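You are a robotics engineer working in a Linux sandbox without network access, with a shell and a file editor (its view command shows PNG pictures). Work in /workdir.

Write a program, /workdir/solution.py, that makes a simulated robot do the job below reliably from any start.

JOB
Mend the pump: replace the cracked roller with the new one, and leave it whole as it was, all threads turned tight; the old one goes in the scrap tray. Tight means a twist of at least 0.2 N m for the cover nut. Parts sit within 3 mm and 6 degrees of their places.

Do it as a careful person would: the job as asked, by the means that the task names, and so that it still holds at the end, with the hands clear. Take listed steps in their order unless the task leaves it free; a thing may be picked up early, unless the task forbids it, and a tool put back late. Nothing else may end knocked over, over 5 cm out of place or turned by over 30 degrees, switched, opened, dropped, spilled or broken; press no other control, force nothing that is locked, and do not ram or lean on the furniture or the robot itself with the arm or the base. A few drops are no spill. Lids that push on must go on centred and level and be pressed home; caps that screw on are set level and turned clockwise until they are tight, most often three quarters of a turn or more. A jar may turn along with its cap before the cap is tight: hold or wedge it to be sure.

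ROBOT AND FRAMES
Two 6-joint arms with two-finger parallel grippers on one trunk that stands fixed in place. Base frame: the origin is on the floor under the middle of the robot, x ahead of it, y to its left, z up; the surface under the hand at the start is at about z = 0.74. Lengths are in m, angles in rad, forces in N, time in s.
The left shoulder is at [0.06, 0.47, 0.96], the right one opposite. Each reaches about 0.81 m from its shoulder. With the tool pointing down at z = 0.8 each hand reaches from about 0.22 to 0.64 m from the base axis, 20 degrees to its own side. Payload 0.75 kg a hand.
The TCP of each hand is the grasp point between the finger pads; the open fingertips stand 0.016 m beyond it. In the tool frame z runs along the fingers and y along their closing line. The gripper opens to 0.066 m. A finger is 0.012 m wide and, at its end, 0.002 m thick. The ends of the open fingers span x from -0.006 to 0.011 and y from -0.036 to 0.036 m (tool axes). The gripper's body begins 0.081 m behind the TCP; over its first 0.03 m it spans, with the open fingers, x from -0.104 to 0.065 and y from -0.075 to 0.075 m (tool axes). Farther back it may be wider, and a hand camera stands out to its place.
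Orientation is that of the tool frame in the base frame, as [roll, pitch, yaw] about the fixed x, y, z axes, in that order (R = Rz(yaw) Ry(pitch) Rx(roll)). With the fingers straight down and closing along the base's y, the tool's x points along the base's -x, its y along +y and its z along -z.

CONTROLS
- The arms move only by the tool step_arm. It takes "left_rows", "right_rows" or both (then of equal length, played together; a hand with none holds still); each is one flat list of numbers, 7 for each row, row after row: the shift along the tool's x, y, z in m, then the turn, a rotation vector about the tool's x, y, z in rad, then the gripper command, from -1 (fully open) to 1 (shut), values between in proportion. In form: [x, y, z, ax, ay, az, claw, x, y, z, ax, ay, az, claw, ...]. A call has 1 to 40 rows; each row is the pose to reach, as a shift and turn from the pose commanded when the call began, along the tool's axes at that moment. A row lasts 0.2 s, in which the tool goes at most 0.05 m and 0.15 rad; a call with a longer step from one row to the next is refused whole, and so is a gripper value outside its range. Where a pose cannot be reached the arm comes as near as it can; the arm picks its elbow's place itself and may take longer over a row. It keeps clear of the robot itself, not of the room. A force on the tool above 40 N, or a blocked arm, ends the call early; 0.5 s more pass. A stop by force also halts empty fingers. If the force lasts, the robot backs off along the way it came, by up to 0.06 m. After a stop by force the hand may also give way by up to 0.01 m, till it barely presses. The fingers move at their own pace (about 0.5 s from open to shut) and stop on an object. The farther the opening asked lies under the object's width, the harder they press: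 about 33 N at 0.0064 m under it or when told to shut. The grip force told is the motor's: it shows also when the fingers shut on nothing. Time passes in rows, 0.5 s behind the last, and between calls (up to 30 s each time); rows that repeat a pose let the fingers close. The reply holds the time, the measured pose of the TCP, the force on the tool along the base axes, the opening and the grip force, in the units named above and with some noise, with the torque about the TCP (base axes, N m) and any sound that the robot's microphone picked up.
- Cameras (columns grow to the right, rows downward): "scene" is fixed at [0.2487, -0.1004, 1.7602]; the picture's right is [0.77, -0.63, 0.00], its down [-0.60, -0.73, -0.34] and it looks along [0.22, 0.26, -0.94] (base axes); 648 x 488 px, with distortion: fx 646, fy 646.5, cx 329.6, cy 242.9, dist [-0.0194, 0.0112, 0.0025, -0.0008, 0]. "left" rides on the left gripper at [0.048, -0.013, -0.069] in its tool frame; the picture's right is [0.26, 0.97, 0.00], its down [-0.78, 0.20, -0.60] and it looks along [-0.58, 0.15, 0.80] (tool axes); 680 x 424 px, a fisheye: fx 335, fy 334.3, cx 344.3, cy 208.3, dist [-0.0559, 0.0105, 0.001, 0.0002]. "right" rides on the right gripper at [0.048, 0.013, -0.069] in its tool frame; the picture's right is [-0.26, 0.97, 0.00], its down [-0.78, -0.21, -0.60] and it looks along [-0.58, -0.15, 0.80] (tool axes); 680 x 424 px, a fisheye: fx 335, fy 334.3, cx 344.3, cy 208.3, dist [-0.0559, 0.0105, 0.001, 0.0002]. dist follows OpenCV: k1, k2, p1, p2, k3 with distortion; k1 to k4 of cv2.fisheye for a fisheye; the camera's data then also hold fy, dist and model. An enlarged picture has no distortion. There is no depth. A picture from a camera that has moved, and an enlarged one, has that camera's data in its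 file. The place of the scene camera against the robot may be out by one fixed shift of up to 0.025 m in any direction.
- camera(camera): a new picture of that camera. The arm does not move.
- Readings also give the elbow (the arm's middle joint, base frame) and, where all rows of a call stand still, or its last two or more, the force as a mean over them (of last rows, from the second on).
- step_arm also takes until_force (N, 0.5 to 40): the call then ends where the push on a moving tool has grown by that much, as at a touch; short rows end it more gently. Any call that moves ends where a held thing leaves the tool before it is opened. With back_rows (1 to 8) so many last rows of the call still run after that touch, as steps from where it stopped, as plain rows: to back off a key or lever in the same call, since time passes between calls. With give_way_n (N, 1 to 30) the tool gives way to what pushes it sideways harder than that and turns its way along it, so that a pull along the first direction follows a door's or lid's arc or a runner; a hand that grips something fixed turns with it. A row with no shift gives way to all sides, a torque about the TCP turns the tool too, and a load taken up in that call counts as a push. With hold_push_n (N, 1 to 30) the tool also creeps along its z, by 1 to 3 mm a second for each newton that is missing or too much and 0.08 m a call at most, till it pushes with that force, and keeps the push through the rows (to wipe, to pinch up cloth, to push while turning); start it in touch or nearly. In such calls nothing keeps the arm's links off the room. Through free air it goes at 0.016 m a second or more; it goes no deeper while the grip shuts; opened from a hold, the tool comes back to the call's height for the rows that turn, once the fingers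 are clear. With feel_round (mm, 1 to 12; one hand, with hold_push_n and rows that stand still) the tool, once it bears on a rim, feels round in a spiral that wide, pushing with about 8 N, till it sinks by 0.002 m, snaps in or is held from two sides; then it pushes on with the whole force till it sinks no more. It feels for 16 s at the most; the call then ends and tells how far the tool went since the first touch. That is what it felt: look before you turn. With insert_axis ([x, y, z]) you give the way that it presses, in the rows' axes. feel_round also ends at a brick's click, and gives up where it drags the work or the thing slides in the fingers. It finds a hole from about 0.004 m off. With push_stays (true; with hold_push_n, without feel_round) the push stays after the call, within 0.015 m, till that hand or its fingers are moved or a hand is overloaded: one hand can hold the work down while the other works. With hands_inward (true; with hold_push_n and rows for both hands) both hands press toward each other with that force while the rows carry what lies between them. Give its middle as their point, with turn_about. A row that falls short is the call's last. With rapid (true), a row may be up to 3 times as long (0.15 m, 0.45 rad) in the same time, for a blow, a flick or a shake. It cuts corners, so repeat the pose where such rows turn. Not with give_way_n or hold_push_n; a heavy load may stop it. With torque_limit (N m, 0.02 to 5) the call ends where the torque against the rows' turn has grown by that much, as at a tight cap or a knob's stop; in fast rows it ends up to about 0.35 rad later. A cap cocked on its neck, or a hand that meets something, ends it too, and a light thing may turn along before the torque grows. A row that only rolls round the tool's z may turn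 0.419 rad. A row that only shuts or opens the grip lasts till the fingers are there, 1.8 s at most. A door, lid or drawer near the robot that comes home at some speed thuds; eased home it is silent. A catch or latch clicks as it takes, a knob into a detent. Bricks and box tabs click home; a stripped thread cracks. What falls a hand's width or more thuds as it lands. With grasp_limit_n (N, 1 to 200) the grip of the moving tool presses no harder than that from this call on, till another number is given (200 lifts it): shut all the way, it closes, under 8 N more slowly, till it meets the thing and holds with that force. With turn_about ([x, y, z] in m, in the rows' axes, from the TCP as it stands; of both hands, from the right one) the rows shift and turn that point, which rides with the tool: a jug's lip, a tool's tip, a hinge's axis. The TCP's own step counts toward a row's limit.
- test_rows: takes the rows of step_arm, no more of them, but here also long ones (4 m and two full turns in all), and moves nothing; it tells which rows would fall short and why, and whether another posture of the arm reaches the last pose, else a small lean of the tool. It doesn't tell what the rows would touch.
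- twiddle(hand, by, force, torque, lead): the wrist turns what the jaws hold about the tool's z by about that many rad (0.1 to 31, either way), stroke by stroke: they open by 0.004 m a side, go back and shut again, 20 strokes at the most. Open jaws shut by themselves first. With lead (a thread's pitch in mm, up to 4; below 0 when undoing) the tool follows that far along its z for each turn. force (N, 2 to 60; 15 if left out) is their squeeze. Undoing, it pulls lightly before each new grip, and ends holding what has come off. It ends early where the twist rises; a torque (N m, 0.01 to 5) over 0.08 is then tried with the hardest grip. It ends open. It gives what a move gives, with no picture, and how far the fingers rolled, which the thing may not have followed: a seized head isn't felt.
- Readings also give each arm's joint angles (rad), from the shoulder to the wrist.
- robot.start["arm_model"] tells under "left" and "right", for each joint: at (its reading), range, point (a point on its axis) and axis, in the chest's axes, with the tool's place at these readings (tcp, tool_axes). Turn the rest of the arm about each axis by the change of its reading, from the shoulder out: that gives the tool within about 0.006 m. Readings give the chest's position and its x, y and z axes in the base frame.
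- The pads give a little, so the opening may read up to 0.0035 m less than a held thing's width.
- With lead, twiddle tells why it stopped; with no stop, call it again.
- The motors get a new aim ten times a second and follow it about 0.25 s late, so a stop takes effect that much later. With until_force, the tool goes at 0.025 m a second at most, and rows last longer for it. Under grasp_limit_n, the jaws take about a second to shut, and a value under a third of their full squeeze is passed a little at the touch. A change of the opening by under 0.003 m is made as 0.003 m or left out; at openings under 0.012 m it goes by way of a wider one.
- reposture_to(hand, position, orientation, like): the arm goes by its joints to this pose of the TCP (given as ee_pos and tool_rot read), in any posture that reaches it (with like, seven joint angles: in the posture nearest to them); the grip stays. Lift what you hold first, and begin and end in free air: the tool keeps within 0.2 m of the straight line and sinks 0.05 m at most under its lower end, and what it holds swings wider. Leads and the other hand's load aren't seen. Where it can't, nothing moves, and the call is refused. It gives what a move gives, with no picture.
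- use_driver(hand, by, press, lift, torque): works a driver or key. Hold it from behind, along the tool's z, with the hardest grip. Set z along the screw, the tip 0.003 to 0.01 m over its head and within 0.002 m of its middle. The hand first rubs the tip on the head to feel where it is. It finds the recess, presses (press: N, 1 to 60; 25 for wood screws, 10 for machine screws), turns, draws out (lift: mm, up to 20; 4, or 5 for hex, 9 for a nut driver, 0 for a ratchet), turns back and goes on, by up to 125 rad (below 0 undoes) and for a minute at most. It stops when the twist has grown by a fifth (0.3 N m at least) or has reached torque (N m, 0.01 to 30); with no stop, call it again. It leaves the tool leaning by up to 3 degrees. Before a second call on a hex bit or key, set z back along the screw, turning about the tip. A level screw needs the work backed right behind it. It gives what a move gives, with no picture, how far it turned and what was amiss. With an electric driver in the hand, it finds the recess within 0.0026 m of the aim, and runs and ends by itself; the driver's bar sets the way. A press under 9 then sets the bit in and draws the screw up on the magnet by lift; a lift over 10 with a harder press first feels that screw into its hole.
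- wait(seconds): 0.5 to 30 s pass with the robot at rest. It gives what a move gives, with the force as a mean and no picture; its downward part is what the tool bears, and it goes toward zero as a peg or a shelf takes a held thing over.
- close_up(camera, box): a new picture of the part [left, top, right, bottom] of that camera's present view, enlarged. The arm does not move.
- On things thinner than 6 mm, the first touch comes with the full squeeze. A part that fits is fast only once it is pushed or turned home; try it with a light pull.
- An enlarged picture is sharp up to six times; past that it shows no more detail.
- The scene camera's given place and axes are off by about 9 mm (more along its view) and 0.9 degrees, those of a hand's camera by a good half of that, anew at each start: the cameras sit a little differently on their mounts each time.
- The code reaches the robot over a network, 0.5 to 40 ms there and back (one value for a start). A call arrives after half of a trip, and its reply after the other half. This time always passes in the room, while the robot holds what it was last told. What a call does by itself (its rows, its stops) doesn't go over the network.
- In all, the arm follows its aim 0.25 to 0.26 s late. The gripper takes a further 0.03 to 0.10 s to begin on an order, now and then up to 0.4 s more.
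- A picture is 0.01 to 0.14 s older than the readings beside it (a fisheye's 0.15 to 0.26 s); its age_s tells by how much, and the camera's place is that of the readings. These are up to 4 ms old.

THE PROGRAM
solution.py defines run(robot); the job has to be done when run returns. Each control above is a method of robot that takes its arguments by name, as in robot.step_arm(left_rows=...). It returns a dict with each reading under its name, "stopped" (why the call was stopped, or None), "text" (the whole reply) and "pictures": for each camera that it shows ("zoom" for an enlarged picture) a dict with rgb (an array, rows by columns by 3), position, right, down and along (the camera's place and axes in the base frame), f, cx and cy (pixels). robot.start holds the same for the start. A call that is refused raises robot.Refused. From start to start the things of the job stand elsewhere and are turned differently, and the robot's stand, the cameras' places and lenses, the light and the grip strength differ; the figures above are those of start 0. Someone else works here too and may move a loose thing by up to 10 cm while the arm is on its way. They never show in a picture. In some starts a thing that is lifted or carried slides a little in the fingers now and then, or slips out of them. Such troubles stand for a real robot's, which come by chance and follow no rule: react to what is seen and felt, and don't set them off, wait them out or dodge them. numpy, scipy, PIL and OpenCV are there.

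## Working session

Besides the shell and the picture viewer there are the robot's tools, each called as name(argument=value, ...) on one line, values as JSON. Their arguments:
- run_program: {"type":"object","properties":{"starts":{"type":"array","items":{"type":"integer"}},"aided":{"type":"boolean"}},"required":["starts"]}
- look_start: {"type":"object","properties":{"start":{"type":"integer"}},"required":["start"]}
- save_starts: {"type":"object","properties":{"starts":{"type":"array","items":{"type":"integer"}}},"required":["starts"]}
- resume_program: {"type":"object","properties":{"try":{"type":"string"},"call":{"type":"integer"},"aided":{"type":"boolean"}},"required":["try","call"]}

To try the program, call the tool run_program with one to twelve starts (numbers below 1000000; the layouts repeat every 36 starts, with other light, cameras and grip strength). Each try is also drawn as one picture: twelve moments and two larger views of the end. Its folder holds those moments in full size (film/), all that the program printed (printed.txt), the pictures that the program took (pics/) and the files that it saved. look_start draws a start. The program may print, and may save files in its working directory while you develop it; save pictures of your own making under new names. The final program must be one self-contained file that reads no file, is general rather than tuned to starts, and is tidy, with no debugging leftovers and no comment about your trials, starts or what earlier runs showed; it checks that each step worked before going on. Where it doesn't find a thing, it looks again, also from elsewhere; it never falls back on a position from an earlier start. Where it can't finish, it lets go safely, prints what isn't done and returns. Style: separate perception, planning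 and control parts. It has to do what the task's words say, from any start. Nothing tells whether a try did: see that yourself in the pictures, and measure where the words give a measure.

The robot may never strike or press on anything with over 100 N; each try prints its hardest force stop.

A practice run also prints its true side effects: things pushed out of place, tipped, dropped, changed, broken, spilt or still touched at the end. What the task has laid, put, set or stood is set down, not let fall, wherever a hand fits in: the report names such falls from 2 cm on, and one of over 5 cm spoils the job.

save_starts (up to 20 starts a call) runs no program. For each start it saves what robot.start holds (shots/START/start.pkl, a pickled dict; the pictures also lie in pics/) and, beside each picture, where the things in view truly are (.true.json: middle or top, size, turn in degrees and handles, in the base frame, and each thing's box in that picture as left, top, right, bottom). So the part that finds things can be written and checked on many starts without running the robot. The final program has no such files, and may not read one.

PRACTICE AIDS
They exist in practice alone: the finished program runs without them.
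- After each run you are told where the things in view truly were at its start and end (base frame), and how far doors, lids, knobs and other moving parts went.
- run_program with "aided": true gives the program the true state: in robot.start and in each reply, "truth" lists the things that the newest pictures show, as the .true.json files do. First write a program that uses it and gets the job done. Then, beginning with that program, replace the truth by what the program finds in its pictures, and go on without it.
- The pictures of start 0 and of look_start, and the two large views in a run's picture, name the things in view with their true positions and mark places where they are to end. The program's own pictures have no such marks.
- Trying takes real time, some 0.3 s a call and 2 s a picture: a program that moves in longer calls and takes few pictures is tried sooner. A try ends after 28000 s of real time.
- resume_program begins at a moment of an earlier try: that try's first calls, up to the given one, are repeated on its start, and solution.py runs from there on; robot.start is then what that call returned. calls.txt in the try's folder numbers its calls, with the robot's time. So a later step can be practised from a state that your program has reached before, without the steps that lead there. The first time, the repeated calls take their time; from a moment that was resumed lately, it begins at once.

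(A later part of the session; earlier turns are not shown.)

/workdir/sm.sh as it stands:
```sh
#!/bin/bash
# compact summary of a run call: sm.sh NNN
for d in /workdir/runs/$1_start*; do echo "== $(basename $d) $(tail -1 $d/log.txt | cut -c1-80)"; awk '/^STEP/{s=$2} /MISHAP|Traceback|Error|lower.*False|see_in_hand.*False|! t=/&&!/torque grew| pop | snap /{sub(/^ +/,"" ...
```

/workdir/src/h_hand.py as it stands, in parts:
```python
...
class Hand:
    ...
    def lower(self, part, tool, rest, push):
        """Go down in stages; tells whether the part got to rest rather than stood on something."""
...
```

run_program(starts=[260,264,280,281,287,266,267,252,253,254,269,271])

```text
start 260: the program ran to its end; ended at 1320 s after 733 calls; force stops 0; side effects: none; picture: runs/050_start260/film.png
truly, at the start (base frame, m): pump drive middle [0.423, 0.076, 0.821], turned -64.0 degrees; roller middle [0.553, 0.237, 0.765], turned -175.0 degrees; roller middle [0.443, 0.062, 0.847], turned -64.0 degrees; roller middle [0.425, 0.101, 0.847], turned -64.0 degrees; roller plate middle [0.423, 0.076, 0.872], turned -64.0 degrees; pump cover middle [0.423, 0.076, 0.884], turned -64.0 degrees; shaft cap middle [0.423, 0.076, 0.891], turned -64.0 degrees; cover nut middle [0.387, 0.15, 0.858], turned -64.0 degrees; cover nut middle [0.458, 0.002, 0.858], turned -64.0 degrees; cracked roller middle [0.4, 0.065, 0.847], turned -64.0 degrees; scrap top [0.599, -0.097, 0.754], turned -85.0 degrees; blue kit board middle [0.48, 0.124, 0.745], turned -85.0 degrees; sample label middle [0.536, -0.285, 0.815], turned -90.0 degrees
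truly, at the end (base frame, m): pump drive middle [0.429, 0.095, 0.821], turned -62.0 degrees; roller middle [0.407, 0.083, 0.847], turned -121.0 degrees; roller middle [0.45, 0.081, 0.847], turned -62.0 degrees; roller middle [0.429, 0.119, 0.847], turned -62.0 degrees; roller plate middle [0.429, 0.095, 0.872], turned -62.0 degrees; pump cover middle [0.429, 0.094, 0.884], turned -62.0 degrees; shaft cap middle [0.429, 0.095, 0.891], turned -50.0 degrees; cover nut middle [0.39, 0.167, 0.858], turned -160.0 degrees; cover nut middle [0.467, 0.022, 0.858], turned 103.0 degrees; cracked roller middle [0.599, -0.109, 0.769], turned 103.0 degrees; scrap top [0.599, -0.097, 0.754], turned -85.0 degrees; brown mailer left front ear middle [0.318, -0.455, 0.741], turned to -0.0 degrees (shut 90.0, open 0.0); brown mailer left inner wall middle [0.415, -0.381, 0.741], turned to 0.0 degrees (shut 90.0, open 0.0); brown mailer left wall top middle [0.415, -0.415, 0.741], turned to 0.0 degrees (shut 90.0, open 0.0); sample label middle [0.536, -0.285, 0.815], turned -90.0 degrees; brown mailer left outer wall middle [0.415, -0.45, 0.741], turned to 0.0 degrees (shut 90.0, open 0.0)
truly, parts that move: brown mailer left front ear turns from 90 (shut) to 0 (open) degrees: -0 at the start, -0 to -0 on the way, -0 at the end; brown mailer left inner wall turns from 90 (shut) to 0 (open) degrees: 0 at the start, 0 to 0 on the way, 0 at the end; brown mailer left wall top turns from 90 (shut) to 0 (open) degrees: 0 at the start, 0 to 0 on the way, 0 at the end; brown mailer left outer wall turns from 90 (shut) to 0 (open) degrees: 0 at the start, 0 to 0 on the way, 0 at the end; brown mailer front wall turns from 90 (shut) to 0 (open) degrees: 0 at the start, 0 to 0 on the way,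 0 at the end
The pump is mended and closed, and the cracked roller is in the scrap tray.

start 264: the program ran to its end; ended at 1293 s after 727 calls; force stops 0; side effects: none; picture: runs/050_start264/film.png
truly, at the start (base frame, m): pump drive middle [0.384, 0.05, 0.821], turned -74.0 degrees; roller middle [0.527, 0.144, 0.765], turned -78.0 degrees; roller middle [0.402, 0.033, 0.847], turned -74.0 degrees; roller middle [0.39, 0.075, 0.847], turned -74.0 degrees; roller plate middle [0.384, 0.05, 0.872], turned -74.0 degrees; pump cover middle [0.384, 0.05, 0.884], turned -74.0 degrees; shaft cap middle [0.384, 0.05, 0.891], turned -74.0 degrees; cover nut middle [0.362, 0.129, 0.858], turned -74.0 degrees; cover nut middle [0.406, -0.028, 0.858], turned -74.0 degrees; cracked roller middle [0.36, 0.044, 0.847], turned -74.0 degrees; scrap top [0.548, -0.09, 0.754], turned -87.0 degrees; blue kit board middle [0.437, 0.135, 0.745], turned -87.0 degrees; sample label middle [0.486, -0.285, 0.815], turned -90.0 degrees; scrap tray middle [0.548, -0.09, 0.763], turned -87.0 degrees; label feeder middle [0.521, -0.285, 0.777], turned -90.0 degrees; brown mailer left inner wall middle [0.365, -0.381, 0.741], turned to 0.0 degrees (shut 90.0, open 0.0)
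truly, at the end (base frame, m): pump drive middle [0.38, 0.076, 0.821], turned -63.0 degrees; roller middle [0.358, 0.065, 0.847], turned -5.0 degrees; roller middle [0.401, 0.062, 0.847], turned -63.0 degrees; roller middle [0.381, 0.101, 0.847], turned -63.0 degrees; roller plate middle [0.38, 0.076, 0.872], turned -64.0 degrees; pump cover middle [0.381, 0.075, 0.884], turned -63.0 degrees; shaft cap middle [0.38, 0.076, 0.891], turned -72.0 degrees; cover nut middle [0.343, 0.149, 0.858], turned -86.0 degrees; cover nut middle [0.417, 0.003, 0.858], turned 117.0 degrees; cracked roller middle [0.547, -0.101, 0.769], turned 168.0 degrees; scrap top [0.548, -0.09, 0.754], turned -87.0 degrees; sample label middle [0.486, -0.285, 0.815], turned -90.0 degrees; brown mailer left inner wall middle [0.365, -0.381, 0.741], turned to 0.0 degrees (shut 90.0, open 0.0); brown mailer left wall top middle [0.365, -0.415, 0.741], turned to 0.0 degrees (shut 90.0, open 0.0); brown mailer left front ear middle [0.268, -0.455, 0.741], turned to -0.0 degrees (shut 90.0, open 0.0); brown mailer left outer wall middle [0.365, -0.45, 0.741], turned to 0.0 degrees (shut 90.0, open 0.0)
truly, parts that move: brown mailer left inner wall turns from 90 (shut) to 0 (open) degrees: 0 at the start, 0 to 0 on the way, 0 at the end; brown mailer left wall top turns from 90 (shut) to 0 (open) degrees: 0 at the start, 0 to 0 on the way, 0 at the end; brown mailer left front ear turns from 90 (shut) to 0 (open) degrees: -0 at the start, -0 to -0 on the way, -0 at the end; brown mailer left outer wall turns from 90 (shut) to 0 (open) degrees: 0 at the start, 0 to 0 on the way, 0 at the end
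The pump is mended and closed, and the cracked roller is in the scrap tray.

start 280: the program ran to its end; ended at 1330 s after 772 calls; force stops 0; side effects: none; picture: runs/050_start280/film.png
truly, at the start (base frame, m): pump drive middle [0.503, 0.145, 0.821], turned -46.0 degrees; roller middle [0.494, 0.387, 0.765], turned -138.0 degrees; roller middle [0.497, 0.169, 0.847], turned -46.0 degrees; roller plate middle [0.503, 0.145, 0.872], turned -46.0 degrees; pump cover middle [0.503, 0.145, 0.884], turned -46.0 degrees; shaft cap middle [0.503, 0.145, 0.891], turned -46.0 degrees; cover nut middle [0.446, 0.204, 0.858], turned -46.0 degrees; cover nut middle [0.561, 0.086, 0.858], turned -46.0 degrees; cracked roller middle [0.485, 0.128, 0.847], turned -46.0 degrees; scrap top [0.605, -0.046, 0.754], turned -88.0 degrees; blue kit board middle [0.497, 0.18, 0.745], turned -88.0 degrees; sample label middle [0.536, -0.235, 0.815], turned -90.0 degrees; brown mailer left inner wall middle [0.415, -0.331, 0.741], turned to 0.0 degrees (shut 90.0, open 0.0); scrap tray middle [0.605, -0.046, 0.763], turned -88.0 degrees
truly, at the end (base frame, m): pump drive middle [0.503, 0.162, 0.821], turned -37.0 degrees; roller middle [0.488, 0.142, 0.847], turned -73.0 degrees; roller middle [0.528, 0.158, 0.847], turned -37.0 degrees; roller middle [0.492, 0.185, 0.847], turned -41.0 degrees; roller plate middle [0.502, 0.162, 0.872], turned -38.0 degrees; pump cover middle [0.503, 0.161, 0.884], turned -37.0 degrees; shaft cap middle [0.503, 0.162, 0.891], turned -36.0 degrees; cover nut middle [0.437, 0.211, 0.858], turned 12.0 degrees; cover nut middle [0.568, 0.112, 0.858], turned 137.0 degrees; cracked roller middle [0.602, -0.056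, 0.769], turned 63.0 degrees; scrap top [0.605, -0.046, 0.754], turned -88.0 degrees; brown mailer left front ear middle [0.318, -0.405, 0.741], turned to -0.0 degrees (shut 90.0, open 0.0); brown mailer left wall top middle [0.415, -0.365, 0.741], turned to 0.0 degrees (shut 90.0, open 0.0); brown mailer left inner wall middle [0.415, -0.331, 0.741], turned to 0.0 degrees (shut 90.0, open 0.0); brown mailer left outer wall middle [0.415, -0.4, 0.741], turned to 0.0 degrees (shut 90.0, open 0.0); sample label middle [0.536, -0.235, 0.815], turned -90.0 degrees
truly, parts that move: brown mailer left inner wall turns from 90 (shut) to 0 (open) degrees: 0 at the start, 0 to 0 on the way, 0 at the end; brown mailer left front ear turns from 90 (shut) to 0 (open) degrees: -0 at the start, -0 to -0 on the way, -0 at the end; brown mailer left wall top turns from 90 (shut) to 0 (open) degrees: 0 at the start, 0 to 0 on the way, 0 at the end; brown mailer left outer wall turns from 90 (shut) to 0 (open) degrees: 0 at the start, 0 to 0 on the way, 0 at the end
The pump is mended and closed, and the cracked roller is in the scrap tray.

start 281: the program ran to its end; ended at 1354 s after 743 calls; force stops 0; side effects: none; picture: runs/050_start281/film.png
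truly, at the start (base frame, m): pump drive middle [0.411, 0.033, 0.821], turned -114.0 degrees; roller middle [0.28, 0.18, 0.765], turned -140.0 degrees; roller middle [0.414, 0.008, 0.847], turned -114.0 degrees; roller plate middle [0.411, 0.033, 0.872], turned -114.0 degrees; pump cover middle [0.411, 0.033, 0.884], turned -114.0 degrees; shaft cap middle [0.411, 0.033, 0.891], turned -114.0 degrees; cover nut middle [0.445, 0.108, 0.858], turned -114.0 degrees; cover nut middle [0.378, -0.042, 0.858], turned -114.0 degrees; cracked roller middle [0.389, 0.043, 0.847], turned -114.0 degrees; scrap top [0.471, -0.158, 0.754], turned -92.0 degrees; blue kit board middle [0.381, 0.076, 0.745], turned -92.0 degrees; sample label middle [0.436, -0.335, 0.815], turned -90.0 degrees; scrap tray middle [0.471, -0.158, 0.763], turned -92.0 degrees; label feeder middle [0.471, -0.335, 0.777], turned -90.0 degrees
truly, at the end (base frame, m): pump drive middle [0.387, 0.036, 0.821], turned -127.0 degrees; roller middle [0.367, 0.051, 0.847], turned -125.0 degrees; roller middle [0.384, 0.011, 0.847], turned -127.0 degrees; roller middle [0.41, 0.045, 0.847], turned -127.0 degrees; roller plate middle [0.387, 0.035, 0.872], turned -127.0 degrees; pump cover middle [0.387, 0.035, 0.884], turned -127.0 degrees; shaft cap middle [0.387, 0.036, 0.891], turned -128.0 degrees; cover nut middle [0.437, 0.101, 0.858], turned 126.0 degrees; cover nut middle [0.337, -0.03, 0.858], turned 131.0 degrees; cracked roller middle [0.472, -0.157, 0.769], turned 129.0 degrees; scrap top [0.472, -0.158, 0.754], turned -92.0 degrees; sample label middle [0.436, -0.335, 0.815], turned -90.0 degrees; brown mailer left inner wall middle [0.315, -0.431, 0.741], turned to 0.0 degrees (shut 90.0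, open 0.0); label feeder middle [0.471, -0.335, 0.777], turned -90.0 degrees; brown mailer left wall top middle [0.315, -0.465, 0.741], turned to 0.0 degrees (shut 90.0, open 0.0); brown mailer left outer wall middle [0.315, -0.5, 0.741], turned to 0.0 degrees (shut 90.0, open 0.0)
truly, parts that move: brown mailer left inner wall turns from 90 (shut) to 0 (open) degrees: 0 at the start, 0 to 0 on the way, 0 at the end; brown mailer left wall top turns from 90 (shut) to 0 (open) degrees: 0 at the start, 0 to 0 on the way, 0 at the end; brown mailer left outer wall turns from 90 (shut) to 0 (open) degrees: 0 at the start, 0 to 0 on the way, 0 at the end
The pump is mended and closed, and the cracked roller is in the scrap tray.

start 287: the program ran to its end; ended at 1392 s after 839 calls; force stops 0; side effects: none; picture: runs/050_start287/film.png
truly, at the start (base frame, m): pump drive middle [0.429, 0.073, 0.821], turned -69.0 degrees; roller middle [0.574, 0.094, 0.765], turned -23.0 degrees; roller middle [0.448, 0.057, 0.847], turned -69.0 degrees; roller middle [0.433, 0.097, 0.847], turned -69.0 degrees; roller plate middle [0.429, 0.073, 0.872], turned -69.0 degrees; pump cover middle [0.429, 0.073, 0.884], turned -69.0 degrees; shaft cap middle [0.429, 0.073, 0.891], turned -69.0 degrees; cover nut middle [0.4, 0.15, 0.858], turned -69.0 degrees; cover nut middle [0.458, -0.004, 0.858], turned -69.0 degrees; cracked roller middle [0.405, 0.064, 0.847], turned -69.0 degrees; scrap top [0.543, -0.119, 0.754], turned -93.0 degrees; blue kit board middle [0.454, 0.116, 0.745], turned -93.0 degrees; sample label middle [0.536, -0.285, 0.815], turned -90.0 degrees; scrap tray middle [0.543, -0.119, 0.763], turned -93.0 degrees
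truly, at the end (base frame, m): pump drive middle [0.44, 0.094, 0.821], turned -68.0 degrees; roller middle [0.416, 0.085, 0.847], turned 72.0 degrees; roller middle [0.459, 0.079, 0.847], turned -68.0 degrees; roller middle [0.443, 0.119, 0.847], turned -68.0 degrees; roller plate middle [0.439, 0.094, 0.872], turned -68.0 degrees; pump cover middle [0.441, 0.094, 0.884], turned -68.0 degrees; shaft cap middle [0.44, 0.094, 0.891], turned -89.0 degrees; cover nut middle [0.409, 0.17, 0.858], turned 108.0 degrees; cover nut middle [0.471, 0.018, 0.858], turned 105.0 degrees; cracked roller middle [0.546, -0.117, 0.769], turned -50.0 degrees; scrap top [0.543, -0.119, 0.754], turned -93.0 degrees; brown mailer left front ear middle [0.318, -0.455, 0.741], turned to -0.0 degrees (shut 90.0, open 0.0); brown mailer left inner wall middle [0.415, -0.381, 0.741], turned to 0.0 degrees (shut 90.0, open 0.0); brown mailer left wall top middle [0.415, -0.415, 0.741], turned to 0.0 degrees (shut 90.0, open 0.0); sample label middle [0.536, -0.285, 0.815], turned -90.0 degrees; brown mailer left outer wall middle [0.415, -0.45, 0.741], turned to 0.0 degrees (shut 90.0, open 0.0)
truly, parts that move: brown mailer left front ear turns from 90 (shut) to 0 (open) degrees: -0 at the start, -0 to -0 on the way, -0 at the end; brown mailer left inner wall turns from 90 (shut) to 0 (open) degrees: 0 at the start, 0 to 0 on the way, 0 at the end; brown mailer left wall top turns from 90 (shut) to 0 (open) degrees: 0 at the start, 0 to 0 on the way, 0 at the end; brown mailer left outer wall turns from 90 (shut) to 0 (open) degrees: 0 at the start, 0 to 0 on the way, 0 at the end; brown mailer left back ear turns from 90 (shut) to 0 (open) degrees: 0 at the start, 0 to 0 on the way, 0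 at the end
The pump is mended and closed, and the cracked roller is in the scrap tray.

start 266: the program ran to its end; ended at 1170 s after 651 calls; force stops 0; side effects: none; picture: runs/050_start266/film.png
truly, at the start (base frame, m): pump drive middle [0.394, 0.111, 0.821], turned -56.0 degrees; roller middle [0.442, 0.295, 0.765], turned 160.0 degrees; roller middle [0.417, 0.1, 0.847], turned -56.0 degrees; roller middle [0.393, 0.136, 0.847], turned -56.0 degrees; roller plate middle [0.394, 0.111, 0.872], turned -56.0 degrees; pump cover middle [0.394, 0.111, 0.884], turned -56.0 degrees; shaft cap middle [0.394, 0.111, 0.891], turned -56.0 degrees; cover nut middle [0.349, 0.179, 0.858], turned -56.0 degrees; cover nut middle [0.44, 0.043, 0.858], turned -56.0 degrees; cracked roller middle [0.374, 0.097, 0.847], turned -56.0 degrees; scrap top [0.506, -0.104, 0.754], turned -87.0 degrees; blue kit board middle [0.396, 0.121, 0.745], turned -87.0 degrees; scrap tray middle [0.506, -0.104, 0.763], turned -87.0 degrees; sample label middle [0.486, -0.285, 0.815], turned -90.0 degrees; label feeder middle [0.521, -0.285, 0.777], turned -90.0 degrees
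truly, at the end (base frame, m): pump drive middle [0.394, 0.11, 0.821], turned -57.0 degrees; roller middle [0.373, 0.096, 0.847], turned -143.0 degrees; roller middle [0.416, 0.099, 0.847], turned -57.0 degrees; roller middle [0.392, 0.135, 0.847], turned -57.0 degrees; roller plate middle [0.394, 0.11, 0.872], turned -57.0 degrees; pump cover middle [0.395, 0.11, 0.884], turned -57.0 degrees; shaft cap middle [0.394, 0.11, 0.891], turned -86.0 degrees; cover nut middle [0.349, 0.179, 0.858], turned -139.0 degrees; cover nut middle [0.439, 0.042, 0.858], turned 121.0 degrees; cracked roller middle [0.508, -0.104, 0.769], turned 116.0 degrees; scrap top [0.507, -0.104, 0.754], turned -87.0 degrees; sample label middle [0.486, -0.285, 0.815], turned -90.0 degrees; brown mailer left inner wall middle [0.365, -0.381, 0.741], turned to 0.0 degrees (shut 90.0, open 0.0); brown mailer left wall top middle [0.365, -0.415, 0.741], turned to 0.0 degrees (shut 90.0, open 0.0); brown mailer left front ear middle [0.268, -0.455, 0.741], turned to -0.0 degrees (shut 90.0, open 0.0); brown mailer left outer wall middle [0.365, -0.45, 0.741], turned to 0.0 degrees (shut 90.0, open 0.0)
truly, parts that move: brown mailer left inner wall turns from 90 (shut) to 0 (open) degrees: 0 at the start, 0 to 0 on the way, 0 at the end; brown mailer left wall top turns from 90 (shut) to 0 (open) degrees: 0 at the start, 0 to 0 on the way, 0 at the end; brown mailer left front ear turns from 90 (shut) to 0 (open) degrees: -0 at the start, -0 to -0 on the way, -0 at the end; brown mailer left outer wall turns from 90 (shut) to 0 (open) degrees: 0 at the start, 0 to 0 on the way, 0 at the end; brown mailer left back ear turns from 90 (shut) to 0 (open) degrees: 0 at the start, 0 to 0 on the way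, 0 at the end
The pump is mended and closed, and the cracked roller is in the scrap tray.

start 267: the program ran to its end; ended at 1366 s after 775 calls; force stops 0; side effects: none; picture: runs/050_start267/film.png
truly, at the start (base frame, m): pump drive middle [0.402, 0.078, 0.821], turned -95.0 degrees; roller middle [0.281, 0.22, 0.765], turned -61.0 degrees; roller middle [0.412, 0.055, 0.847], turned -95.0 degrees; roller plate middle [0.402, 0.078, 0.872], turned -95.0 degrees; pump cover middle [0.402, 0.078, 0.884], turned -95.0 degrees; shaft cap middle [0.402, 0.078, 0.891], turned -95.0 degrees; cover nut middle [0.409, 0.16, 0.858], turned -95.0 degrees; cracked roller middle [0.377, 0.08, 0.847], turned -95.0 degrees; scrap top [0.471, -0.126, 0.754], turned 24.0 degrees; blue kit board middle [0.359, 0.001, 0.745], turned -90.0 degrees; scrap tray middle [0.471, -0.126, 0.763], turned 24.0 degrees
truly, at the end (base frame, m): pump drive middle [0.4, 0.078, 0.821], turned -94.0 degrees; roller middle [0.375, 0.08, 0.847], turned -130.0 degrees; roller middle [0.411, 0.055, 0.847], turned -94.0 degrees; roller middle [0.414, 0.098, 0.847], turned -94.0 degrees; roller plate middle [0.4, 0.078, 0.872], turned -95.0 degrees; pump cover middle [0.399, 0.078, 0.884], turned -94.0 degrees; shaft cap middle [0.4, 0.078, 0.891], turned 0.0 degrees; cover nut middle [0.406, 0.16, 0.858], turned -125.0 degrees; cover nut middle [0.394, -0.004, 0.858], turned 83.0 degrees; cracked roller middle [0.472, -0.125, 0.769], turned 119.0 degrees; scrap top [0.471, -0.126, 0.754], turned 24.0 degrees; sample label middle [0.436, -0.435, 0.815], turned -90.0 degrees; label feeder middle [0.471, -0.435, 0.777], turned -90.0 degrees; brown mailer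 left inner wall middle [0.315, -0.531, 0.741], turned to 0.0 degrees (shut 90.0, open 0.0); purple lead middle [0.49, 0.45, 0.743]; green lead middle [0.489, 0.345, 0.743]
truly, parts that move: brown mailer left inner wall turns from 90 (shut) to 0 (open) degrees: 0 at the start, 0 to 0 on the way, 0 at the end; brown mailer left wall top turns from 90 (shut) to 0 (open) degrees: 0 at the start, 0 to 0 on the way, 0 at the end; brown mailer left outer wall turns from 90 (shut) to 0 (open) degrees: 0 at the start, 0 to 0 on the way, 0 at the end; brown mailer left front ear turns from 90 (shut) to 0 (open) degrees: -0 at the start, -0 to -0 on the way, -0 at the end
The pump is mended and closed, and the cracked roller is in the scrap tray.

start 252: the program ran to its end; ended at 1207 s after 678 calls; force stops 0; side effects: none; picture: runs/050_start252/film.png
truly, at the start (base frame, m): pump drive middle [0.398, 0.117, 0.821], turned -95.0 degrees; roller middle [0.555, 0.234, 0.765], turned 161.0 degrees; roller middle [0.409, 0.094, 0.847], turned -95.0 degrees; roller plate middle [0.398, 0.117, 0.872], turned -95.0 degrees; pump cover middle [0.398, 0.117, 0.884], turned -95.0 degrees; shaft cap middle [0.398, 0.117, 0.891], turned -95.0 degrees; cover nut middle [0.406, 0.198, 0.858], turned -95.0 degrees; cover nut middle [0.391, 0.035, 0.858], turned -95.0 degrees; cracked roller middle [0.373, 0.119, 0.847], turned -95.0 degrees; scrap top [0.528, -0.071, 0.754], turned -92.0 degrees; blue kit board middle [0.435, 0.162, 0.745], turned -92.0 degrees; scrap tray middle [0.528, -0.071, 0.763], turned -92.0 degrees; sample label middle [0.536, -0.235, 0.815], turned -90.0 degrees
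truly, at the end (base frame, m): pump drive middle [0.397, 0.116, 0.821], turned -95.0 degrees; roller middle [0.372, 0.118, 0.847], turned -179.0 degrees; roller middle [0.407, 0.094, 0.847], turned -95.0 degrees; roller middle [0.411, 0.136, 0.847], turned -95.0 degrees; roller plate middle [0.396, 0.116, 0.872], turned -95.0 degrees; pump cover middle [0.397, 0.116, 0.884], turned -95.0 degrees; shaft cap middle [0.397, 0.116, 0.891], turned -126.0 degrees; cover nut middle [0.404, 0.198, 0.858], turned 49.0 degrees; cover nut middle [0.389, 0.035, 0.858], turned 135.0 degrees; cracked roller middle [0.521, -0.084, 0.769], turned 131.0 degrees; scrap top [0.528, -0.071, 0.754], turned -92.0 degrees; brown mailer left front ear middle [0.318, -0.405, 0.741], turned to -0.0 degrees (shut 90.0, open 0.0); brown mailer left wall top middle [0.415, -0.365, 0.741], turned to 0.0 degrees (shut 90.0, open 0.0); brown mailer left inner wall middle [0.415, -0.331, 0.741], turned to 0.0 degrees (shut 90.0, open 0.0); brown mailer left outer wall middle [0.415, -0.4, 0.741], turned to 0.0 degrees (shut 90.0, open 0.0); sample label middle [0.536, -0.235, 0.815], turned -90.0 degrees
truly, parts that move: brown mailer left front ear turns from 90 (shut) to 0 (open) degrees: -0 at the start, -0 to -0 on the way, -0 at the end; brown mailer left inner wall turns from 90 (shut) to 0 (open) degrees: 0 at the start, 0 to 0 on the way, 0 at the end; brown mailer left wall top turns from 90 (shut) to 0 (open) degrees: 0 at the start, 0 to 0 on the way, 0 at the end; brown mailer left outer wall turns from 90 (shut) to 0 (open) degrees: 0 at the start, 0 to 0 on the way, 0 at the end
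The pump is mended and closed, and the cracked roller is in the scrap tray.

start 253: the program ran to its end; ended at 1310 s after 686 calls; force stops 0; side effects: none; picture: runs/050_start253/film.png
truly, at the start (base frame, m): pump drive middle [0.405, 0.22, 0.821], turned -95.0 degrees; roller middle [0.448, 0.36, 0.765], turned 138.0 degrees; roller middle [0.416, 0.197, 0.847], turned -95.0 degrees; roller plate middle [0.405, 0.22, 0.872], turned -95.0 degrees; pump cover middle [0.405, 0.22, 0.884], turned -95.0 degrees; shaft cap middle [0.405, 0.22, 0.891], turned -95.0 degrees; cover nut middle [0.412, 0.302, 0.858], turned -95.0 degrees; cover nut middle [0.398, 0.138, 0.858], turned -95.0 degrees; cracked roller middle [0.38, 0.222, 0.847], turned -95.0 degrees; scrap top [0.485, -0.024, 0.754], turned -101.0 degrees; brown mailer middle [0.365, -0.49, 0.741], turned -90.0 degrees; brown mailer back wall middle [0.463, -0.49, 0.741], turned to -0.0 degrees (shut 90.0, open 0.0); brown mailer left outer wall middle [0.365, -0.35, 0.741], turned to 0.0 degrees (shut 90.0, open 0.0); brown mailer front wall middle [0.267, -0.49, 0.741], turned to 0.0 degrees (shut 90.0, open 0.0); brown mailer left back ear middle [0.462, -0.355, 0.741], turned to 0.0 degrees (shut 90.0, open 0.0); brown mailer left wall top middle [0.365, -0.315, 0.741], turned to 0.0 degrees (shut 90.0, open 0.0)
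truly, at the end (base frame, m): pump drive middle [0.403, 0.22, 0.821], turned -95.0 degrees; roller middle [0.378, 0.222, 0.847], turned -138.0 degrees; roller middle [0.414, 0.198, 0.847], turned -95.0 degrees; roller middle [0.417, 0.241, 0.847], turned -95.0 degrees; roller plate middle [0.403, 0.22, 0.872], turned -95.0 degrees; pump cover middle [0.403, 0.22, 0.884], turned -95.0 degrees; shaft cap middle [0.403, 0.22, 0.891], turned -95.0 degrees; cover nut middle [0.41, 0.302, 0.858], turned 1.0 degrees; cover nut middle [0.396, 0.138, 0.858], turned -89.0 degrees; cracked roller middle [0.481, -0.01, 0.769], turned -139.0 degrees; scrap top [0.485, -0.024, 0.754], turned -101.0 degrees; brown mailer left front ear middle [0.268, -0.355, 0.741], turned to -0.0 degrees (shut 90.0, open 0.0); brown mailer left outer wall middle [0.365, -0.35, 0.741], turned to 0.0 degrees (shut 90.0, open 0.0); brown mailer left wall top middle [0.365, -0.315, 0.741], turned to 0.0 degrees (shut 90.0, open 0.0); brown mailer left inner wall middle [0.365, -0.281, 0.741], turned to 0.0 degrees (shut 90.0, open 0.0); sample label middle [0.486, -0.185, 0.815], turned -90.0 degrees
truly, parts that move: brown mailer back wall turns from 90 (shut) to 0 (open) degrees: -0 at the start, -0 to -0 on the way, -0 at the end; brown mailer left outer wall turns from 90 (shut) to 0 (open) degrees: 0 at the start, 0 to 0 on the way, 0 at the end; brown mailer front wall turns from 90 (shut) to 0 (open) degrees: 0 at the start, 0 to 0 on the way, 0 at the end; brown mailer left back ear turns from 90 (shut) to 0 (open) degrees: 0 at the start, 0 to 0 on the way, 0 at the end; brown mailer left wall top turns from 90 (shut) to 0 (open) degrees: 0 at the start, 0 to 0 on the way, 0 at the end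; brown mailer left front ear turns from 90 (shut) to 0 (open) degrees: -0 at the start, -0 to -0 on the way, -0 at the end; brown mailer left inner wall turns from 90 (shut) to 0 (open) degrees: 0 at the start, 0 to 0 on the way, 0 at the end
The pump is mended and closed, and the cracked roller is in the scrap tray.

start 254: the program ran to its end; ended at 1182 s after 635 calls; force stops 0; side effects: none; picture: runs/050_start254/film.png
truly, at the start (base frame, m): pump drive middle [0.445, 0.219, 0.821], turned -100.0 degrees; roller middle [0.292, 0.298, 0.765], turned 85.0 degrees; roller middle [0.454, 0.195, 0.847], turned -100.0 degrees; roller plate middle [0.445, 0.219, 0.872], turned -100.0 degrees; pump cover middle [0.445, 0.219, 0.884], turned -100.0 degrees; shaft cap middle [0.445, 0.219, 0.891], turned -100.0 degrees; cover nut middle [0.459, 0.299, 0.858], turned -100.0 degrees; cover nut middle [0.432, 0.138, 0.858], turned -100.0 degrees; cracked roller middle [0.421, 0.223, 0.847], turned -100.0 degrees; scrap top [0.489, -0.024, 0.754], turned -87.0 degrees; brown mailer back wall middle [0.413, -0.49, 0.741], turned to -0.0 degrees (shut 90.0, open 0.0); brown mailer middle [0.315, -0.49, 0.741], turned -90.0 degrees; brown mailer lid middle [0.509, -0.49, 0.741], turned to -0.0 degrees (shut 90.0, open 0.0); brown mailer left back ear middle [0.412, -0.355, 0.741], turned to 0.0 degrees (shut 90.0, open 0.0); brown mailer left outer wall middle [0.315, -0.35, 0.741], turned to 0.0 degrees (shut 90.0, open 0.0); brown mailer left lid wing middle [0.511, -0.369, 0.741], turned to 0.0 degrees (shut 90.0, open 0.0)
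truly, at the end (base frame, m): pump drive middle [0.443, 0.218, 0.821], turned -100.0 degrees; roller middle [0.418, 0.223, 0.847], turned 111.0 degrees; roller middle [0.452, 0.195, 0.847], turned -100.0 degrees; roller middle [0.459, 0.237, 0.847], turned -100.0 degrees; roller plate middle [0.443, 0.218, 0.872], turned -100.0 degrees; pump cover middle [0.444, 0.218, 0.884], turned -100.0 degrees; shaft cap middle [0.443, 0.218, 0.891], turned -123.0 degrees; cover nut middle [0.457, 0.299, 0.858], turned 59.0 degrees; cover nut middle [0.428, 0.138, 0.858], turned -58.0 degrees; cracked roller middle [0.484, -0.017, 0.769], turned -136.0 degrees; scrap top [0.489, -0.024, 0.754], turned -87.0 degrees; sample label middle [0.436, -0.185, 0.815], turned -90.0 degrees; brown mailer left outer wall middle [0.315, -0.35, 0.741], turned to 0.0 degrees (shut 90.0, open 0.0); brown mailer left wall top middle [0.315, -0.315, 0.741], turned to 0.0 degrees (shut 90.0, open 0.0); brown mailer left inner wall middle [0.315, -0.281, 0.741], turned to 0.0 degrees (shut 90.0, open 0.0); brown mailer left front ear middle [0.218, -0.355, 0.741], turned to -0.0 degrees (shut 90.0, open 0.0)
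truly, parts that move: brown mailer back wall turns from 90 (shut) to 0 (open) degrees: -0 at the start, -0 to -0 on the way, -0 at the end; brown mailer lid turns from 90 (shut) to 0 (open) degrees: -0 at the start, -0 to -0 on the way, -0 at the end; brown mailer left back ear turns from 90 (shut) to 0 (open) degrees: 0 at the start, 0 to 0 on the way, 0 at the end; brown mailer left outer wall turns from 90 (shut) to 0 (open) degrees: 0 at the start, 0 to 0 on the way, 0 at the end; brown mailer left lid wing turns from 90 (shut) to 0 (open) degrees: 0 at the start, 0 to 0 on the way, 0 at the end; brown mailer left wall top turns from 90 (shut) to 0 (open) degrees: 0 at the start, 0 to 0 on the way, 0 at the end; brown mailer left inner wall turns from 90 (shut) to 0 (open) degrees: 0 at the start, 0 to 0 on the way, 0 at the end; brown mailer left front ear turns from 90 (shut) to 0 (open) degrees: -0 at the start, -0 to -0 on the way, -0 at the end
The pump is mended and closed, and the cracked roller is in the scrap tray.

start 269: the program ran to its end; ended at 1129 s after 609 calls; force stops 0; side effects: none; picture: runs/050_start269/film.png
truly, at the start (base frame, m): pump drive middle [0.433, 0.292, 0.821], turned -89.0 degrees; roller middle [0.414, 0.109, 0.765], turned 171.0 degrees; roller middle [0.446, 0.27, 0.847], turned -89.0 degrees; roller plate middle [0.433, 0.292, 0.872], turned -89.0 degrees; pump cover middle [0.433, 0.292, 0.884], turned -89.0 degrees; shaft cap middle [0.433, 0.292, 0.891], turned -89.0 degrees; cover nut middle [0.431, 0.374, 0.858], turned -89.0 degrees; cover nut middle [0.435, 0.21, 0.858], turned -89.0 degrees; cracked roller middle [0.408, 0.291, 0.847], turned -89.0 degrees; scrap top [0.48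, -0.011, 0.754], turned -91.0 degrees; brown mailer middle [0.365, -0.49, 0.741], turned -90.0 degrees; brown mailer back wall middle [0.463, -0.49, 0.741], turned to -0.0 degrees (shut 90.0, open 0.0); brown mailer left outer wall middle [0.365, -0.35, 0.741], turned to 0.0 degrees (shut 90.0, open 0.0); brown mailer front wall middle [0.267, -0.49, 0.741], turned to 0.0 degrees (shut 90.0, open 0.0); brown mailer left back ear middle [0.462, -0.355, 0.741], turned to 0.0 degrees (shut 90.0, open 0.0); brown mailer left wall top middle [0.365, -0.315, 0.741], turned to 0.0 degrees (shut 90.0, open 0.0)
truly, at the end (base frame, m): pump drive middle [0.43, 0.292, 0.821], turned -89.0 degrees; roller middle [0.406, 0.291, 0.847], turned -143.0 degrees; roller middle [0.444, 0.27, 0.847], turned -89.0 degrees; roller middle [0.443, 0.314, 0.847], turned -89.0 degrees; roller plate middle [0.431, 0.292, 0.872], turned -89.0 degrees; pump cover middle [0.431, 0.291, 0.884], turned -89.0 degrees; shaft cap middle [0.43, 0.292, 0.891], turned -100.0 degrees; cover nut middle [0.428, 0.374, 0.858], turned 55.0 degrees; cover nut middle [0.432, 0.21, 0.858], turned -57.0 degrees; cracked roller middle [0.473, 0.001, 0.769], turned -140.0 degrees; scrap top [0.48, -0.011, 0.754], turned -91.0 degrees; brown mailer left front ear middle [0.268, -0.355, 0.741], turned to -0.0 degrees (shut 90.0, open 0.0); brown mailer left outer wall middle [0.365, -0.35, 0.741], turned to 0.0 degrees (shut 90.0, open 0.0); brown mailer left wall top middle [0.365, -0.315, 0.741], turned to 0.0 degrees (shut 90.0, open 0.0); brown mailer left inner wall middle [0.365, -0.281, 0.741], turned to 0.0 degrees (shut 90.0, open 0.0); sample label middle [0.486, -0.185, 0.815], turned -90.0 degrees
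truly, parts that move: brown mailer back wall turns from 90 (shut) to 0 (open) degrees: -0 at the start, -0 to -0 on the way, -0 at the end; brown mailer left outer wall turns from 90 (shut) to 0 (open) degrees: 0 at the start, 0 to 0 on the way, 0 at the end; brown mailer front wall turns from 90 (shut) to 0 (open) degrees: 0 at the start, 0 to 0 on the way, 0 at the end; brown mailer left back ear turns from 90 (shut) to 0 (open) degrees: 0 at the start, 0 to 0 on the way, 0 at the end; brown mailer left wall top turns from 90 (shut) to 0 (open) degrees: 0 at the start, 0 to 0 on the way, 0 at the end; brown mailer left front ear turns from 90 (shut) to 0 (open) degrees: -0 at the start, -0 to -0 on the way, -0 at the end; brown mailer left inner wall turns from 90 (shut) to 0 (open) degrees: 0 at the start, 0 to 0 on the way, 0 at the end
The pump is mended and closed, and the cracked roller is in the scrap tray.

start 271: the program ran to its end; ended at 1195 s after 660 calls; force stops 0; side effects: none; picture: runs/050_start271/film.png
truly, at the start (base frame, m): pump drive middle [0.364, 0.185, 0.821], turned -85.0 degrees; roller middle [0.566, 0.093, 0.765], turned 53.0 degrees; roller middle [0.378, 0.165, 0.847], turned -85.0 degrees; roller middle [0.374, 0.208, 0.847], turned -85.0 degrees; roller plate middle [0.364, 0.185, 0.872], turned -85.0 degrees; pump cover middle [0.364, 0.185, 0.884], turned -85.0 degrees; shaft cap middle [0.364, 0.185, 0.891], turned -85.0 degrees; cover nut middle [0.357, 0.267, 0.858], turned -85.0 degrees; cover nut middle [0.37, 0.104, 0.858], turned -85.0 degrees; cracked roller middle [0.339, 0.183, 0.847], turned -85.0 degrees; scrap top [0.519, 0.023, 0.754], turned -180.0 degrees; brown mailer middle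 [0.415, -0.54, 0.741], turned -90.0 degrees; brown mailer left outer wall middle [0.415, -0.4, 0.741], turned to 0.0 degrees (shut 90.0, open 0.0); brown mailer left front ear middle [0.318, -0.405, 0.741], turned to -0.0 degrees (shut 90.0, open 0.0); brown mailer front wall middle [0.317, -0.54, 0.741], turned to 0.0 degrees (shut 90.0, open 0.0); brown mailer left wall top middle [0.415, -0.365, 0.741], turned to 0.0 degrees (shut 90.0, open 0.0)
truly, at the end (base frame, m): pump drive middle [0.361, 0.185, 0.821], turned -85.0 degrees; roller middle [0.336, 0.182, 0.847], turned 85.0 degrees; roller middle [0.375, 0.164, 0.847], turned -85.0 degrees; roller middle [0.371, 0.207, 0.847], turned -85.0 degrees; roller plate middle [0.361, 0.184, 0.872], turned -85.0 degrees; pump cover middle [0.361, 0.184, 0.884], turned -85.0 degrees; shaft cap middle [0.361, 0.185, 0.891], turned -77.0 degrees; cover nut middle [0.354, 0.266, 0.858], turned 65.0 degrees; cover nut middle [0.368, 0.103, 0.858], turned -167.0 degrees; cracked roller middle [0.508, 0.028, 0.769], turned -131.0 degrees; scrap top [0.519, 0.023, 0.754], turned -180.0 degrees; brown mailer left front ear middle [0.318, -0.405, 0.741], turned to -0.0 degrees (shut 90.0, open 0.0); brown mailer left wall top middle [0.415, -0.365, 0.741], turned to 0.0 degrees (shut 90.0, open 0.0); brown mailer left inner wall middle [0.415, -0.331, 0.741], turned to 0.0 degrees (shut 90.0, open 0.0); brown mailer left outer wall middle [0.415, -0.4, 0.741], turned to 0.0 degrees (shut 90.0, open 0.0); sample label middle [0.536, -0.235, 0.815], turned -90.0 degrees
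truly, parts that move: brown mailer left outer wall turns from 90 (shut) to 0 (open) degrees: 0 at the start, 0 to 0 on the way, 0 at the end; brown mailer left front ear turns from 90 (shut) to 0 (open) degrees: -0 at the start, -0 to -0 on the way, -0 at the end; brown mailer front wall turns from 90 (shut) to 0 (open) degrees: 0 at the start, 0 to 0 on the way, 0 at the end; brown mailer left wall top turns from 90 (shut) to 0 (open) degrees: 0 at the start, 0 to 0 on the way, 0 at the end; brown mailer left inner wall turns from 90 (shut) to 0 (open) degrees: 0 at the start, 0 to 0 on the way, 0 at the end
The pump is mended and closed, and the cracked roller is in the scrap tray.
```

```bash
cd /workdir; rm -rf src_050; cp -r src src_050; ./sm.sh 050 | grep -v "= lower"; grep -c "= lower.*False" runs/050*/log.txt | cut -d: -f2 | tr '\n' ' '
```

```text
== 050_start252 END t=1207
  wring 0.3402 0.3256
== 050_start253 END t=1310
  [4] L139 ! t=450.0 stopped in row 5 (left hand): the held thing left the tool None False w 0.0 F [-0.9 -0.6 -2.6]
  [4] L140 MISHAP Mishap('stopped in row 5 (left hand): the held thing left the tool') t=450
  wring 0.3242 0.3256
== 050_start254 END t=1182
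  wring 0.3283 0.3346
== 050_start260 END t=1320
  wring 0.3235 0.3509
== 050_start264 END t=1293
  wring 0.3256 0.3432
== 050_start266 END t=1170
  wring 0.3307 0.3455
== 050_start267 END t=1366
  [8] L243 MISHAP Mishap('the new roller is no longer where it was') t=638
  wring 0.2974 0.3823 0.3086 0.3491
== 050_start269 END t=1129
  wring 0.3237 0.3376
== 050_start271 END t=1195
  wring 0.3320 0.3312
== 050_start280 END t=1330
  wring 0.3355 0.3463
== 050_start281 END t=1354
  wring 0.3302 0.3267
== 050_start287 END t=1392
  wring 0.3498 0.3305
0 0 1 0 0 0 1 0 0 2 0 0 
```

```bash
cd /workdir; cat src/a_geometry.py src/a_kin.py src/d_calib.py
```

```text
"""Mend the dosing pump: swap the cracked roller for the new one and close the pump up again.

Parts of the program: geometry, shapes of the things, perception, planning, control, the job.
All poses are in the base frame as the working arm reads it. The hand camera tells where the
pump and the parts lie in that frame, afresh at every place, which cancels the arm's own errors.
"""
import math
from dataclasses import dataclass, field, replace
from functools import cache, partial

import cv2
import numpy as np
from scipy import ndimage
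from scipy.spatial import ConvexHull
from scipy.spatial.transform import Rotation

# ============================================================================ geometry

MM = 0.001
DEG = math.pi / 180
UP = np.array([0.0, 0.0, 1.0])


def unit(v):
    v = np.asarray(v, float)
    return v / np.maximum(np.linalg.norm(v, axis=-1, keepdims=True), 1e-12)


def norm(v):
    return float(np.linalg.norm(v))


def wrap(angle, period=2 * math.pi):
    return (angle + period / 2) % period - period / 2


def ramp(values, low, high):
    return np.clip((values - low) / (high - low), 0, 1)


def circle(radius, count, first=0.0):
    angles = first + np.arange(count) * 2 * math.pi / count
    return radius * np.column_stack([np.cos(angles), np.sin(angles)])


def rot(vector):
    return Rotation.from_rotvec(np.asarray(vector, float)).as_matrix()


def rot_z(angle):
    return rot(UP * angle)


def upright(heading):
    """The tool's axes with the fingers down and its camera on the side of this heading."""
    return rot_z(heading) @ np.diag([1.0, -1.0, -1.0])


def rotvec(matrix):
    return Rotation.from_matrix(matrix).as_rotvec()


def swing(a, b):
    """The smallest rotation that takes direction a to direction b."""
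    axis = np.cross(a, b)
    return rot(unit(axis) * math.atan2(norm(axis), float(np.dot(a, b))))


def angle_between(a, b):
    return math.atan2(norm(np.cross(a, b)), float(np.dot(a, b)))


class Pose:
    """A rigid transform: place p and axes R."""

    def __init__(self, p=(0, 0, 0), R=np.eye(3)):
        self.p, self.R = np.array(p, float), np.array(R, float)

    def __matmul__(self, other):
        return Pose(self.R @ other.p + self.p, self.R @ other.R)

    def __call__(self, points):
        return np.asarray(points, float) @ self.R.T + self.p

    def inverse(self):
        return Pose(-self.R.T @ self.p, self.R.T)

    def shifted(self, shift):
        return Pose(self.p + shift, self.R)

    def raised(self, height):
        return self.shifted(UP * height)

    def spun(self, angle):
        return Pose(self.p, rot_z(angle) @ self.R)

    def turned(self, vector, about):
        turn = rot(vector)
        return Pose(about + turn @ (self.p - about), turn @ self.R)

    @property
    def axis(self):
        return self.R[:, 2]

    @property
    def yaw(self):
        return math.atan2(self.R[1, 0], self.R[0, 0])


class Chain:
    """The kinematics of one arm, from the model that the robot gives."""

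    def __init__(self, model, chest):
        self.used = [j for j, axis in enumerate(model["axis"]) if norm(axis) > 0]
        self.at = np.array(model["at"])[self.used]
        self.range = np.array(model["range"])[self.used]
        self.points = chest(np.array(model["point"])[self.used])
        self.axes = unit(np.array(model["axis"])[self.used] @ chest.R.T)
        self.tool = chest @ Pose(model["tcp"], rot(rotvec(np.array(model["tool_axes"]).T)))
        self.shoulder = self.points[1]
        self.reach = norm(self.points[2] - self.points[1]) + norm(self.points[4] - self.points[2])
        self.wrist_length = norm(self.tool.p - self.points[4])

    def forward(self, q):
        """The tool's pose and the Jacobian (shift, turn) at joint angles q."""
        turns = Rotation.from_rotvec(self.axes * (q - self.at)[:, None]).as_matrix()
        p, R, points, axes = np.zeros(3), np.eye(3), [], []
        for point, axis, turn in zip(self.points, self.axes, turns):
            points.append(R @ point + p)
            axes.append(R @ axis)
            p, R = p + R @ (point - turn @ point), R @ turn
        pose = Pose(p, R) @ self.tool
        return pose, np.vstack([np.cross(axes, pose.p - np.array(points)).T, np.array(axes).T])

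    def inverse(self, target, q):
        """The joint angles near q that give the pose, or come nearest to it."""
        for _ in range(30):
            pose, jacobian = self.forward(q)
            miss = difference(target, pose)
            if np.abs(miss).max() < 1e-6:
                break
            damping = 1e-7 + 0.05 * miss[:3] @ miss[:3]
            step = np.linalg.solve(jacobian.T @ jacobian + damping * np.eye(6), jacobian.T @ miss)
            q = q + step / max(1.0, np.abs(step).max() / 0.4)
        return q

    def spare_reach(self, pose):
        """How much farther from the shoulder the wrist could go."""
        return self.reach - norm(pose.p - self.wrist_length * pose.axis - self.shoulder)


def difference(a, b):
    """Shift and turn that take pose b to pose a."""
    return np.concatenate([a.p - b.p, rotvec(a.R @ b.R.T)])


def nudged(pose, change, pivot):
    return pose.turned(change[3:], pivot).shifted(change[:3])


def spread(shift, turn, axes=np.eye(3)):
    """A covariance of shift and turn from their sizes along and about the given axes."""
    frame = np.kron(np.eye(2), axes)
    return frame @ np.diag(np.concatenate([np.ones(3) * shift, np.ones(3) * turn]) ** 2) @ frame.T


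# ============================================================================ perception: where the hands truly are

BOARD_LEVEL = 0.75


class Calibration:
    """A Kalman filter over the errors of both arms and cameras and the place of the pump.

    For each arm: six joint offsets, the sag of three joints and six errors of the camera's mount.
    For the pump: x, y, z and yaw.
    """
    ARM = {"left": slice(0, 15), "right": slice(15, 30)}
    PUMP = slice(30, 34)
    FINGERTIP = np.array([0.0, 0.0, 10 * MM])
    LOCAL_DOUBT = spread(0.5 * MM, 0.12 * DEG)

    def __init__(self, chains):
        self.chains, self.mounts = chains, {}
        arm = np.diag(np.array([1.5 * DEG] * 6 + [0.02] * 3 + [0.3 * MM] * 3 + [0.4 * DEG] * 3) ** 2)
        self.state, self.doubt = np.zeros(34), np.zeros((34, 34))
        self.state[32], self.doubt[32, 32] = BOARD_LEVEL, (6 * MM) ** 2
        for part in self.ARM.values():
            self.doubt[part, part] = arm

    def joint_errors(self, side, q, state=None):
        values = (self.state if state is None else state)[self.ARM[side]]
        lever = self.chains[side].forward(q)[1][2]
        errors = values[:6].copy()
        errors[[1, 2, 4]] += values[6:9] * (lever[[1, 2, 4]] - np.sign(lever[[1, 2, 4]]) * (0.45, 0.3, 0))
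        return errors

    def tool(self, side, q, state=None):
        return self.chains[side].forward(q + self.joint_errors(side, q, state))[0]

    def camera(self, side, q, state=None):
        values = (self.state if state is None else state)[self.ARM[side]]
        return self.tool(side, q, state) @ nudged(self.mounts[side], values[9:], self.FINGERTIP)

    def pump(self, state=None):
        *place, yaw = (self.state if state is None else state)[self.PUMP]
        return Pose(place, rot_z(yaw))

    def doubt_pump(self, shift, turn, pose=None):
        """Allow for the pump having moved by about so much, from where it was or from this pose."""
        if pose:
            self.state = np.concatenate([self.state[:30], pose.p[:2], [self.state[32], pose.yaw]])
        self.doubt = self.doubt + np.diag(np.concatenate([np.zeros(30), [shift, shift, 0, turn]]) ** 2)

    def expectation(self, side, q, pivot):
        """How the pump's seeming pose depends on the state, and the doubt about that pose."""
        camera, pump = self.camera(side, q), self.pump()
        local = pump.inverse()(pivot)
        slopes = np.zeros((6, 34))
        for k in np.r_[self.ARM[side], self.PUMP]:
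            state = self.state + 1e-5 * (np.arange(34) == k)
            seeming = camera @ self.camera(side, q, state).inverse() @ self.pump(state)
            slopes[:, k] = np.concatenate([seeming(local) - pivot, rotvec(seeming.R @ pump.R.T)]) / 1e-5
        return slopes, slopes @ self.doubt @ slopes.T + self.LOCAL_DOUBT

    def learn(self, slopes, expected, fit):
        gain = self.doubt @ slopes.T @ np.linalg.inv(expected)
        self.state = self.state + gain @ fit.change
        self.doubt = self.doubt - gain @ (expected - fit.covariance) @ gain.T


def fit_mount(view, opening):
    """Where the camera truly sits on the gripper, from the fingertips in its view (posed in the tool frame).

    The fit begins at the shift that has the dark fingers stand out best all along their contour.
    """
    ridges, eye = finger_ridges(opening), view.pose
    contour, steps = visible_contour(Body(ridges), [], view)[::2], np.arange(-18, 19) * MM
    shifts = np.stack(np.meshgrid(steps, steps, steps[::2]), axis=-1).reshape(-1, 1, 3) @ eye.R.T
    inner, outer = (view.colours(view.project(contour.points + shifts + side * MM * contour.normals)).sum(axis=2)
                    for side in (-1, 1))
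    contrast = np.minimum((outer - inner) / (outer + inner + 25), 0.3).mean(axis=1)
    fit = fit_body(Body(ridges, Pose(shifts[contrast.argmax(), 0])), [], view, spread(5 * MM, 0.4 * DEG), eye.p,
                   (8, 6, 4, 2, 2))
    return fit.share, fit.pose.inverse() @ eye
```

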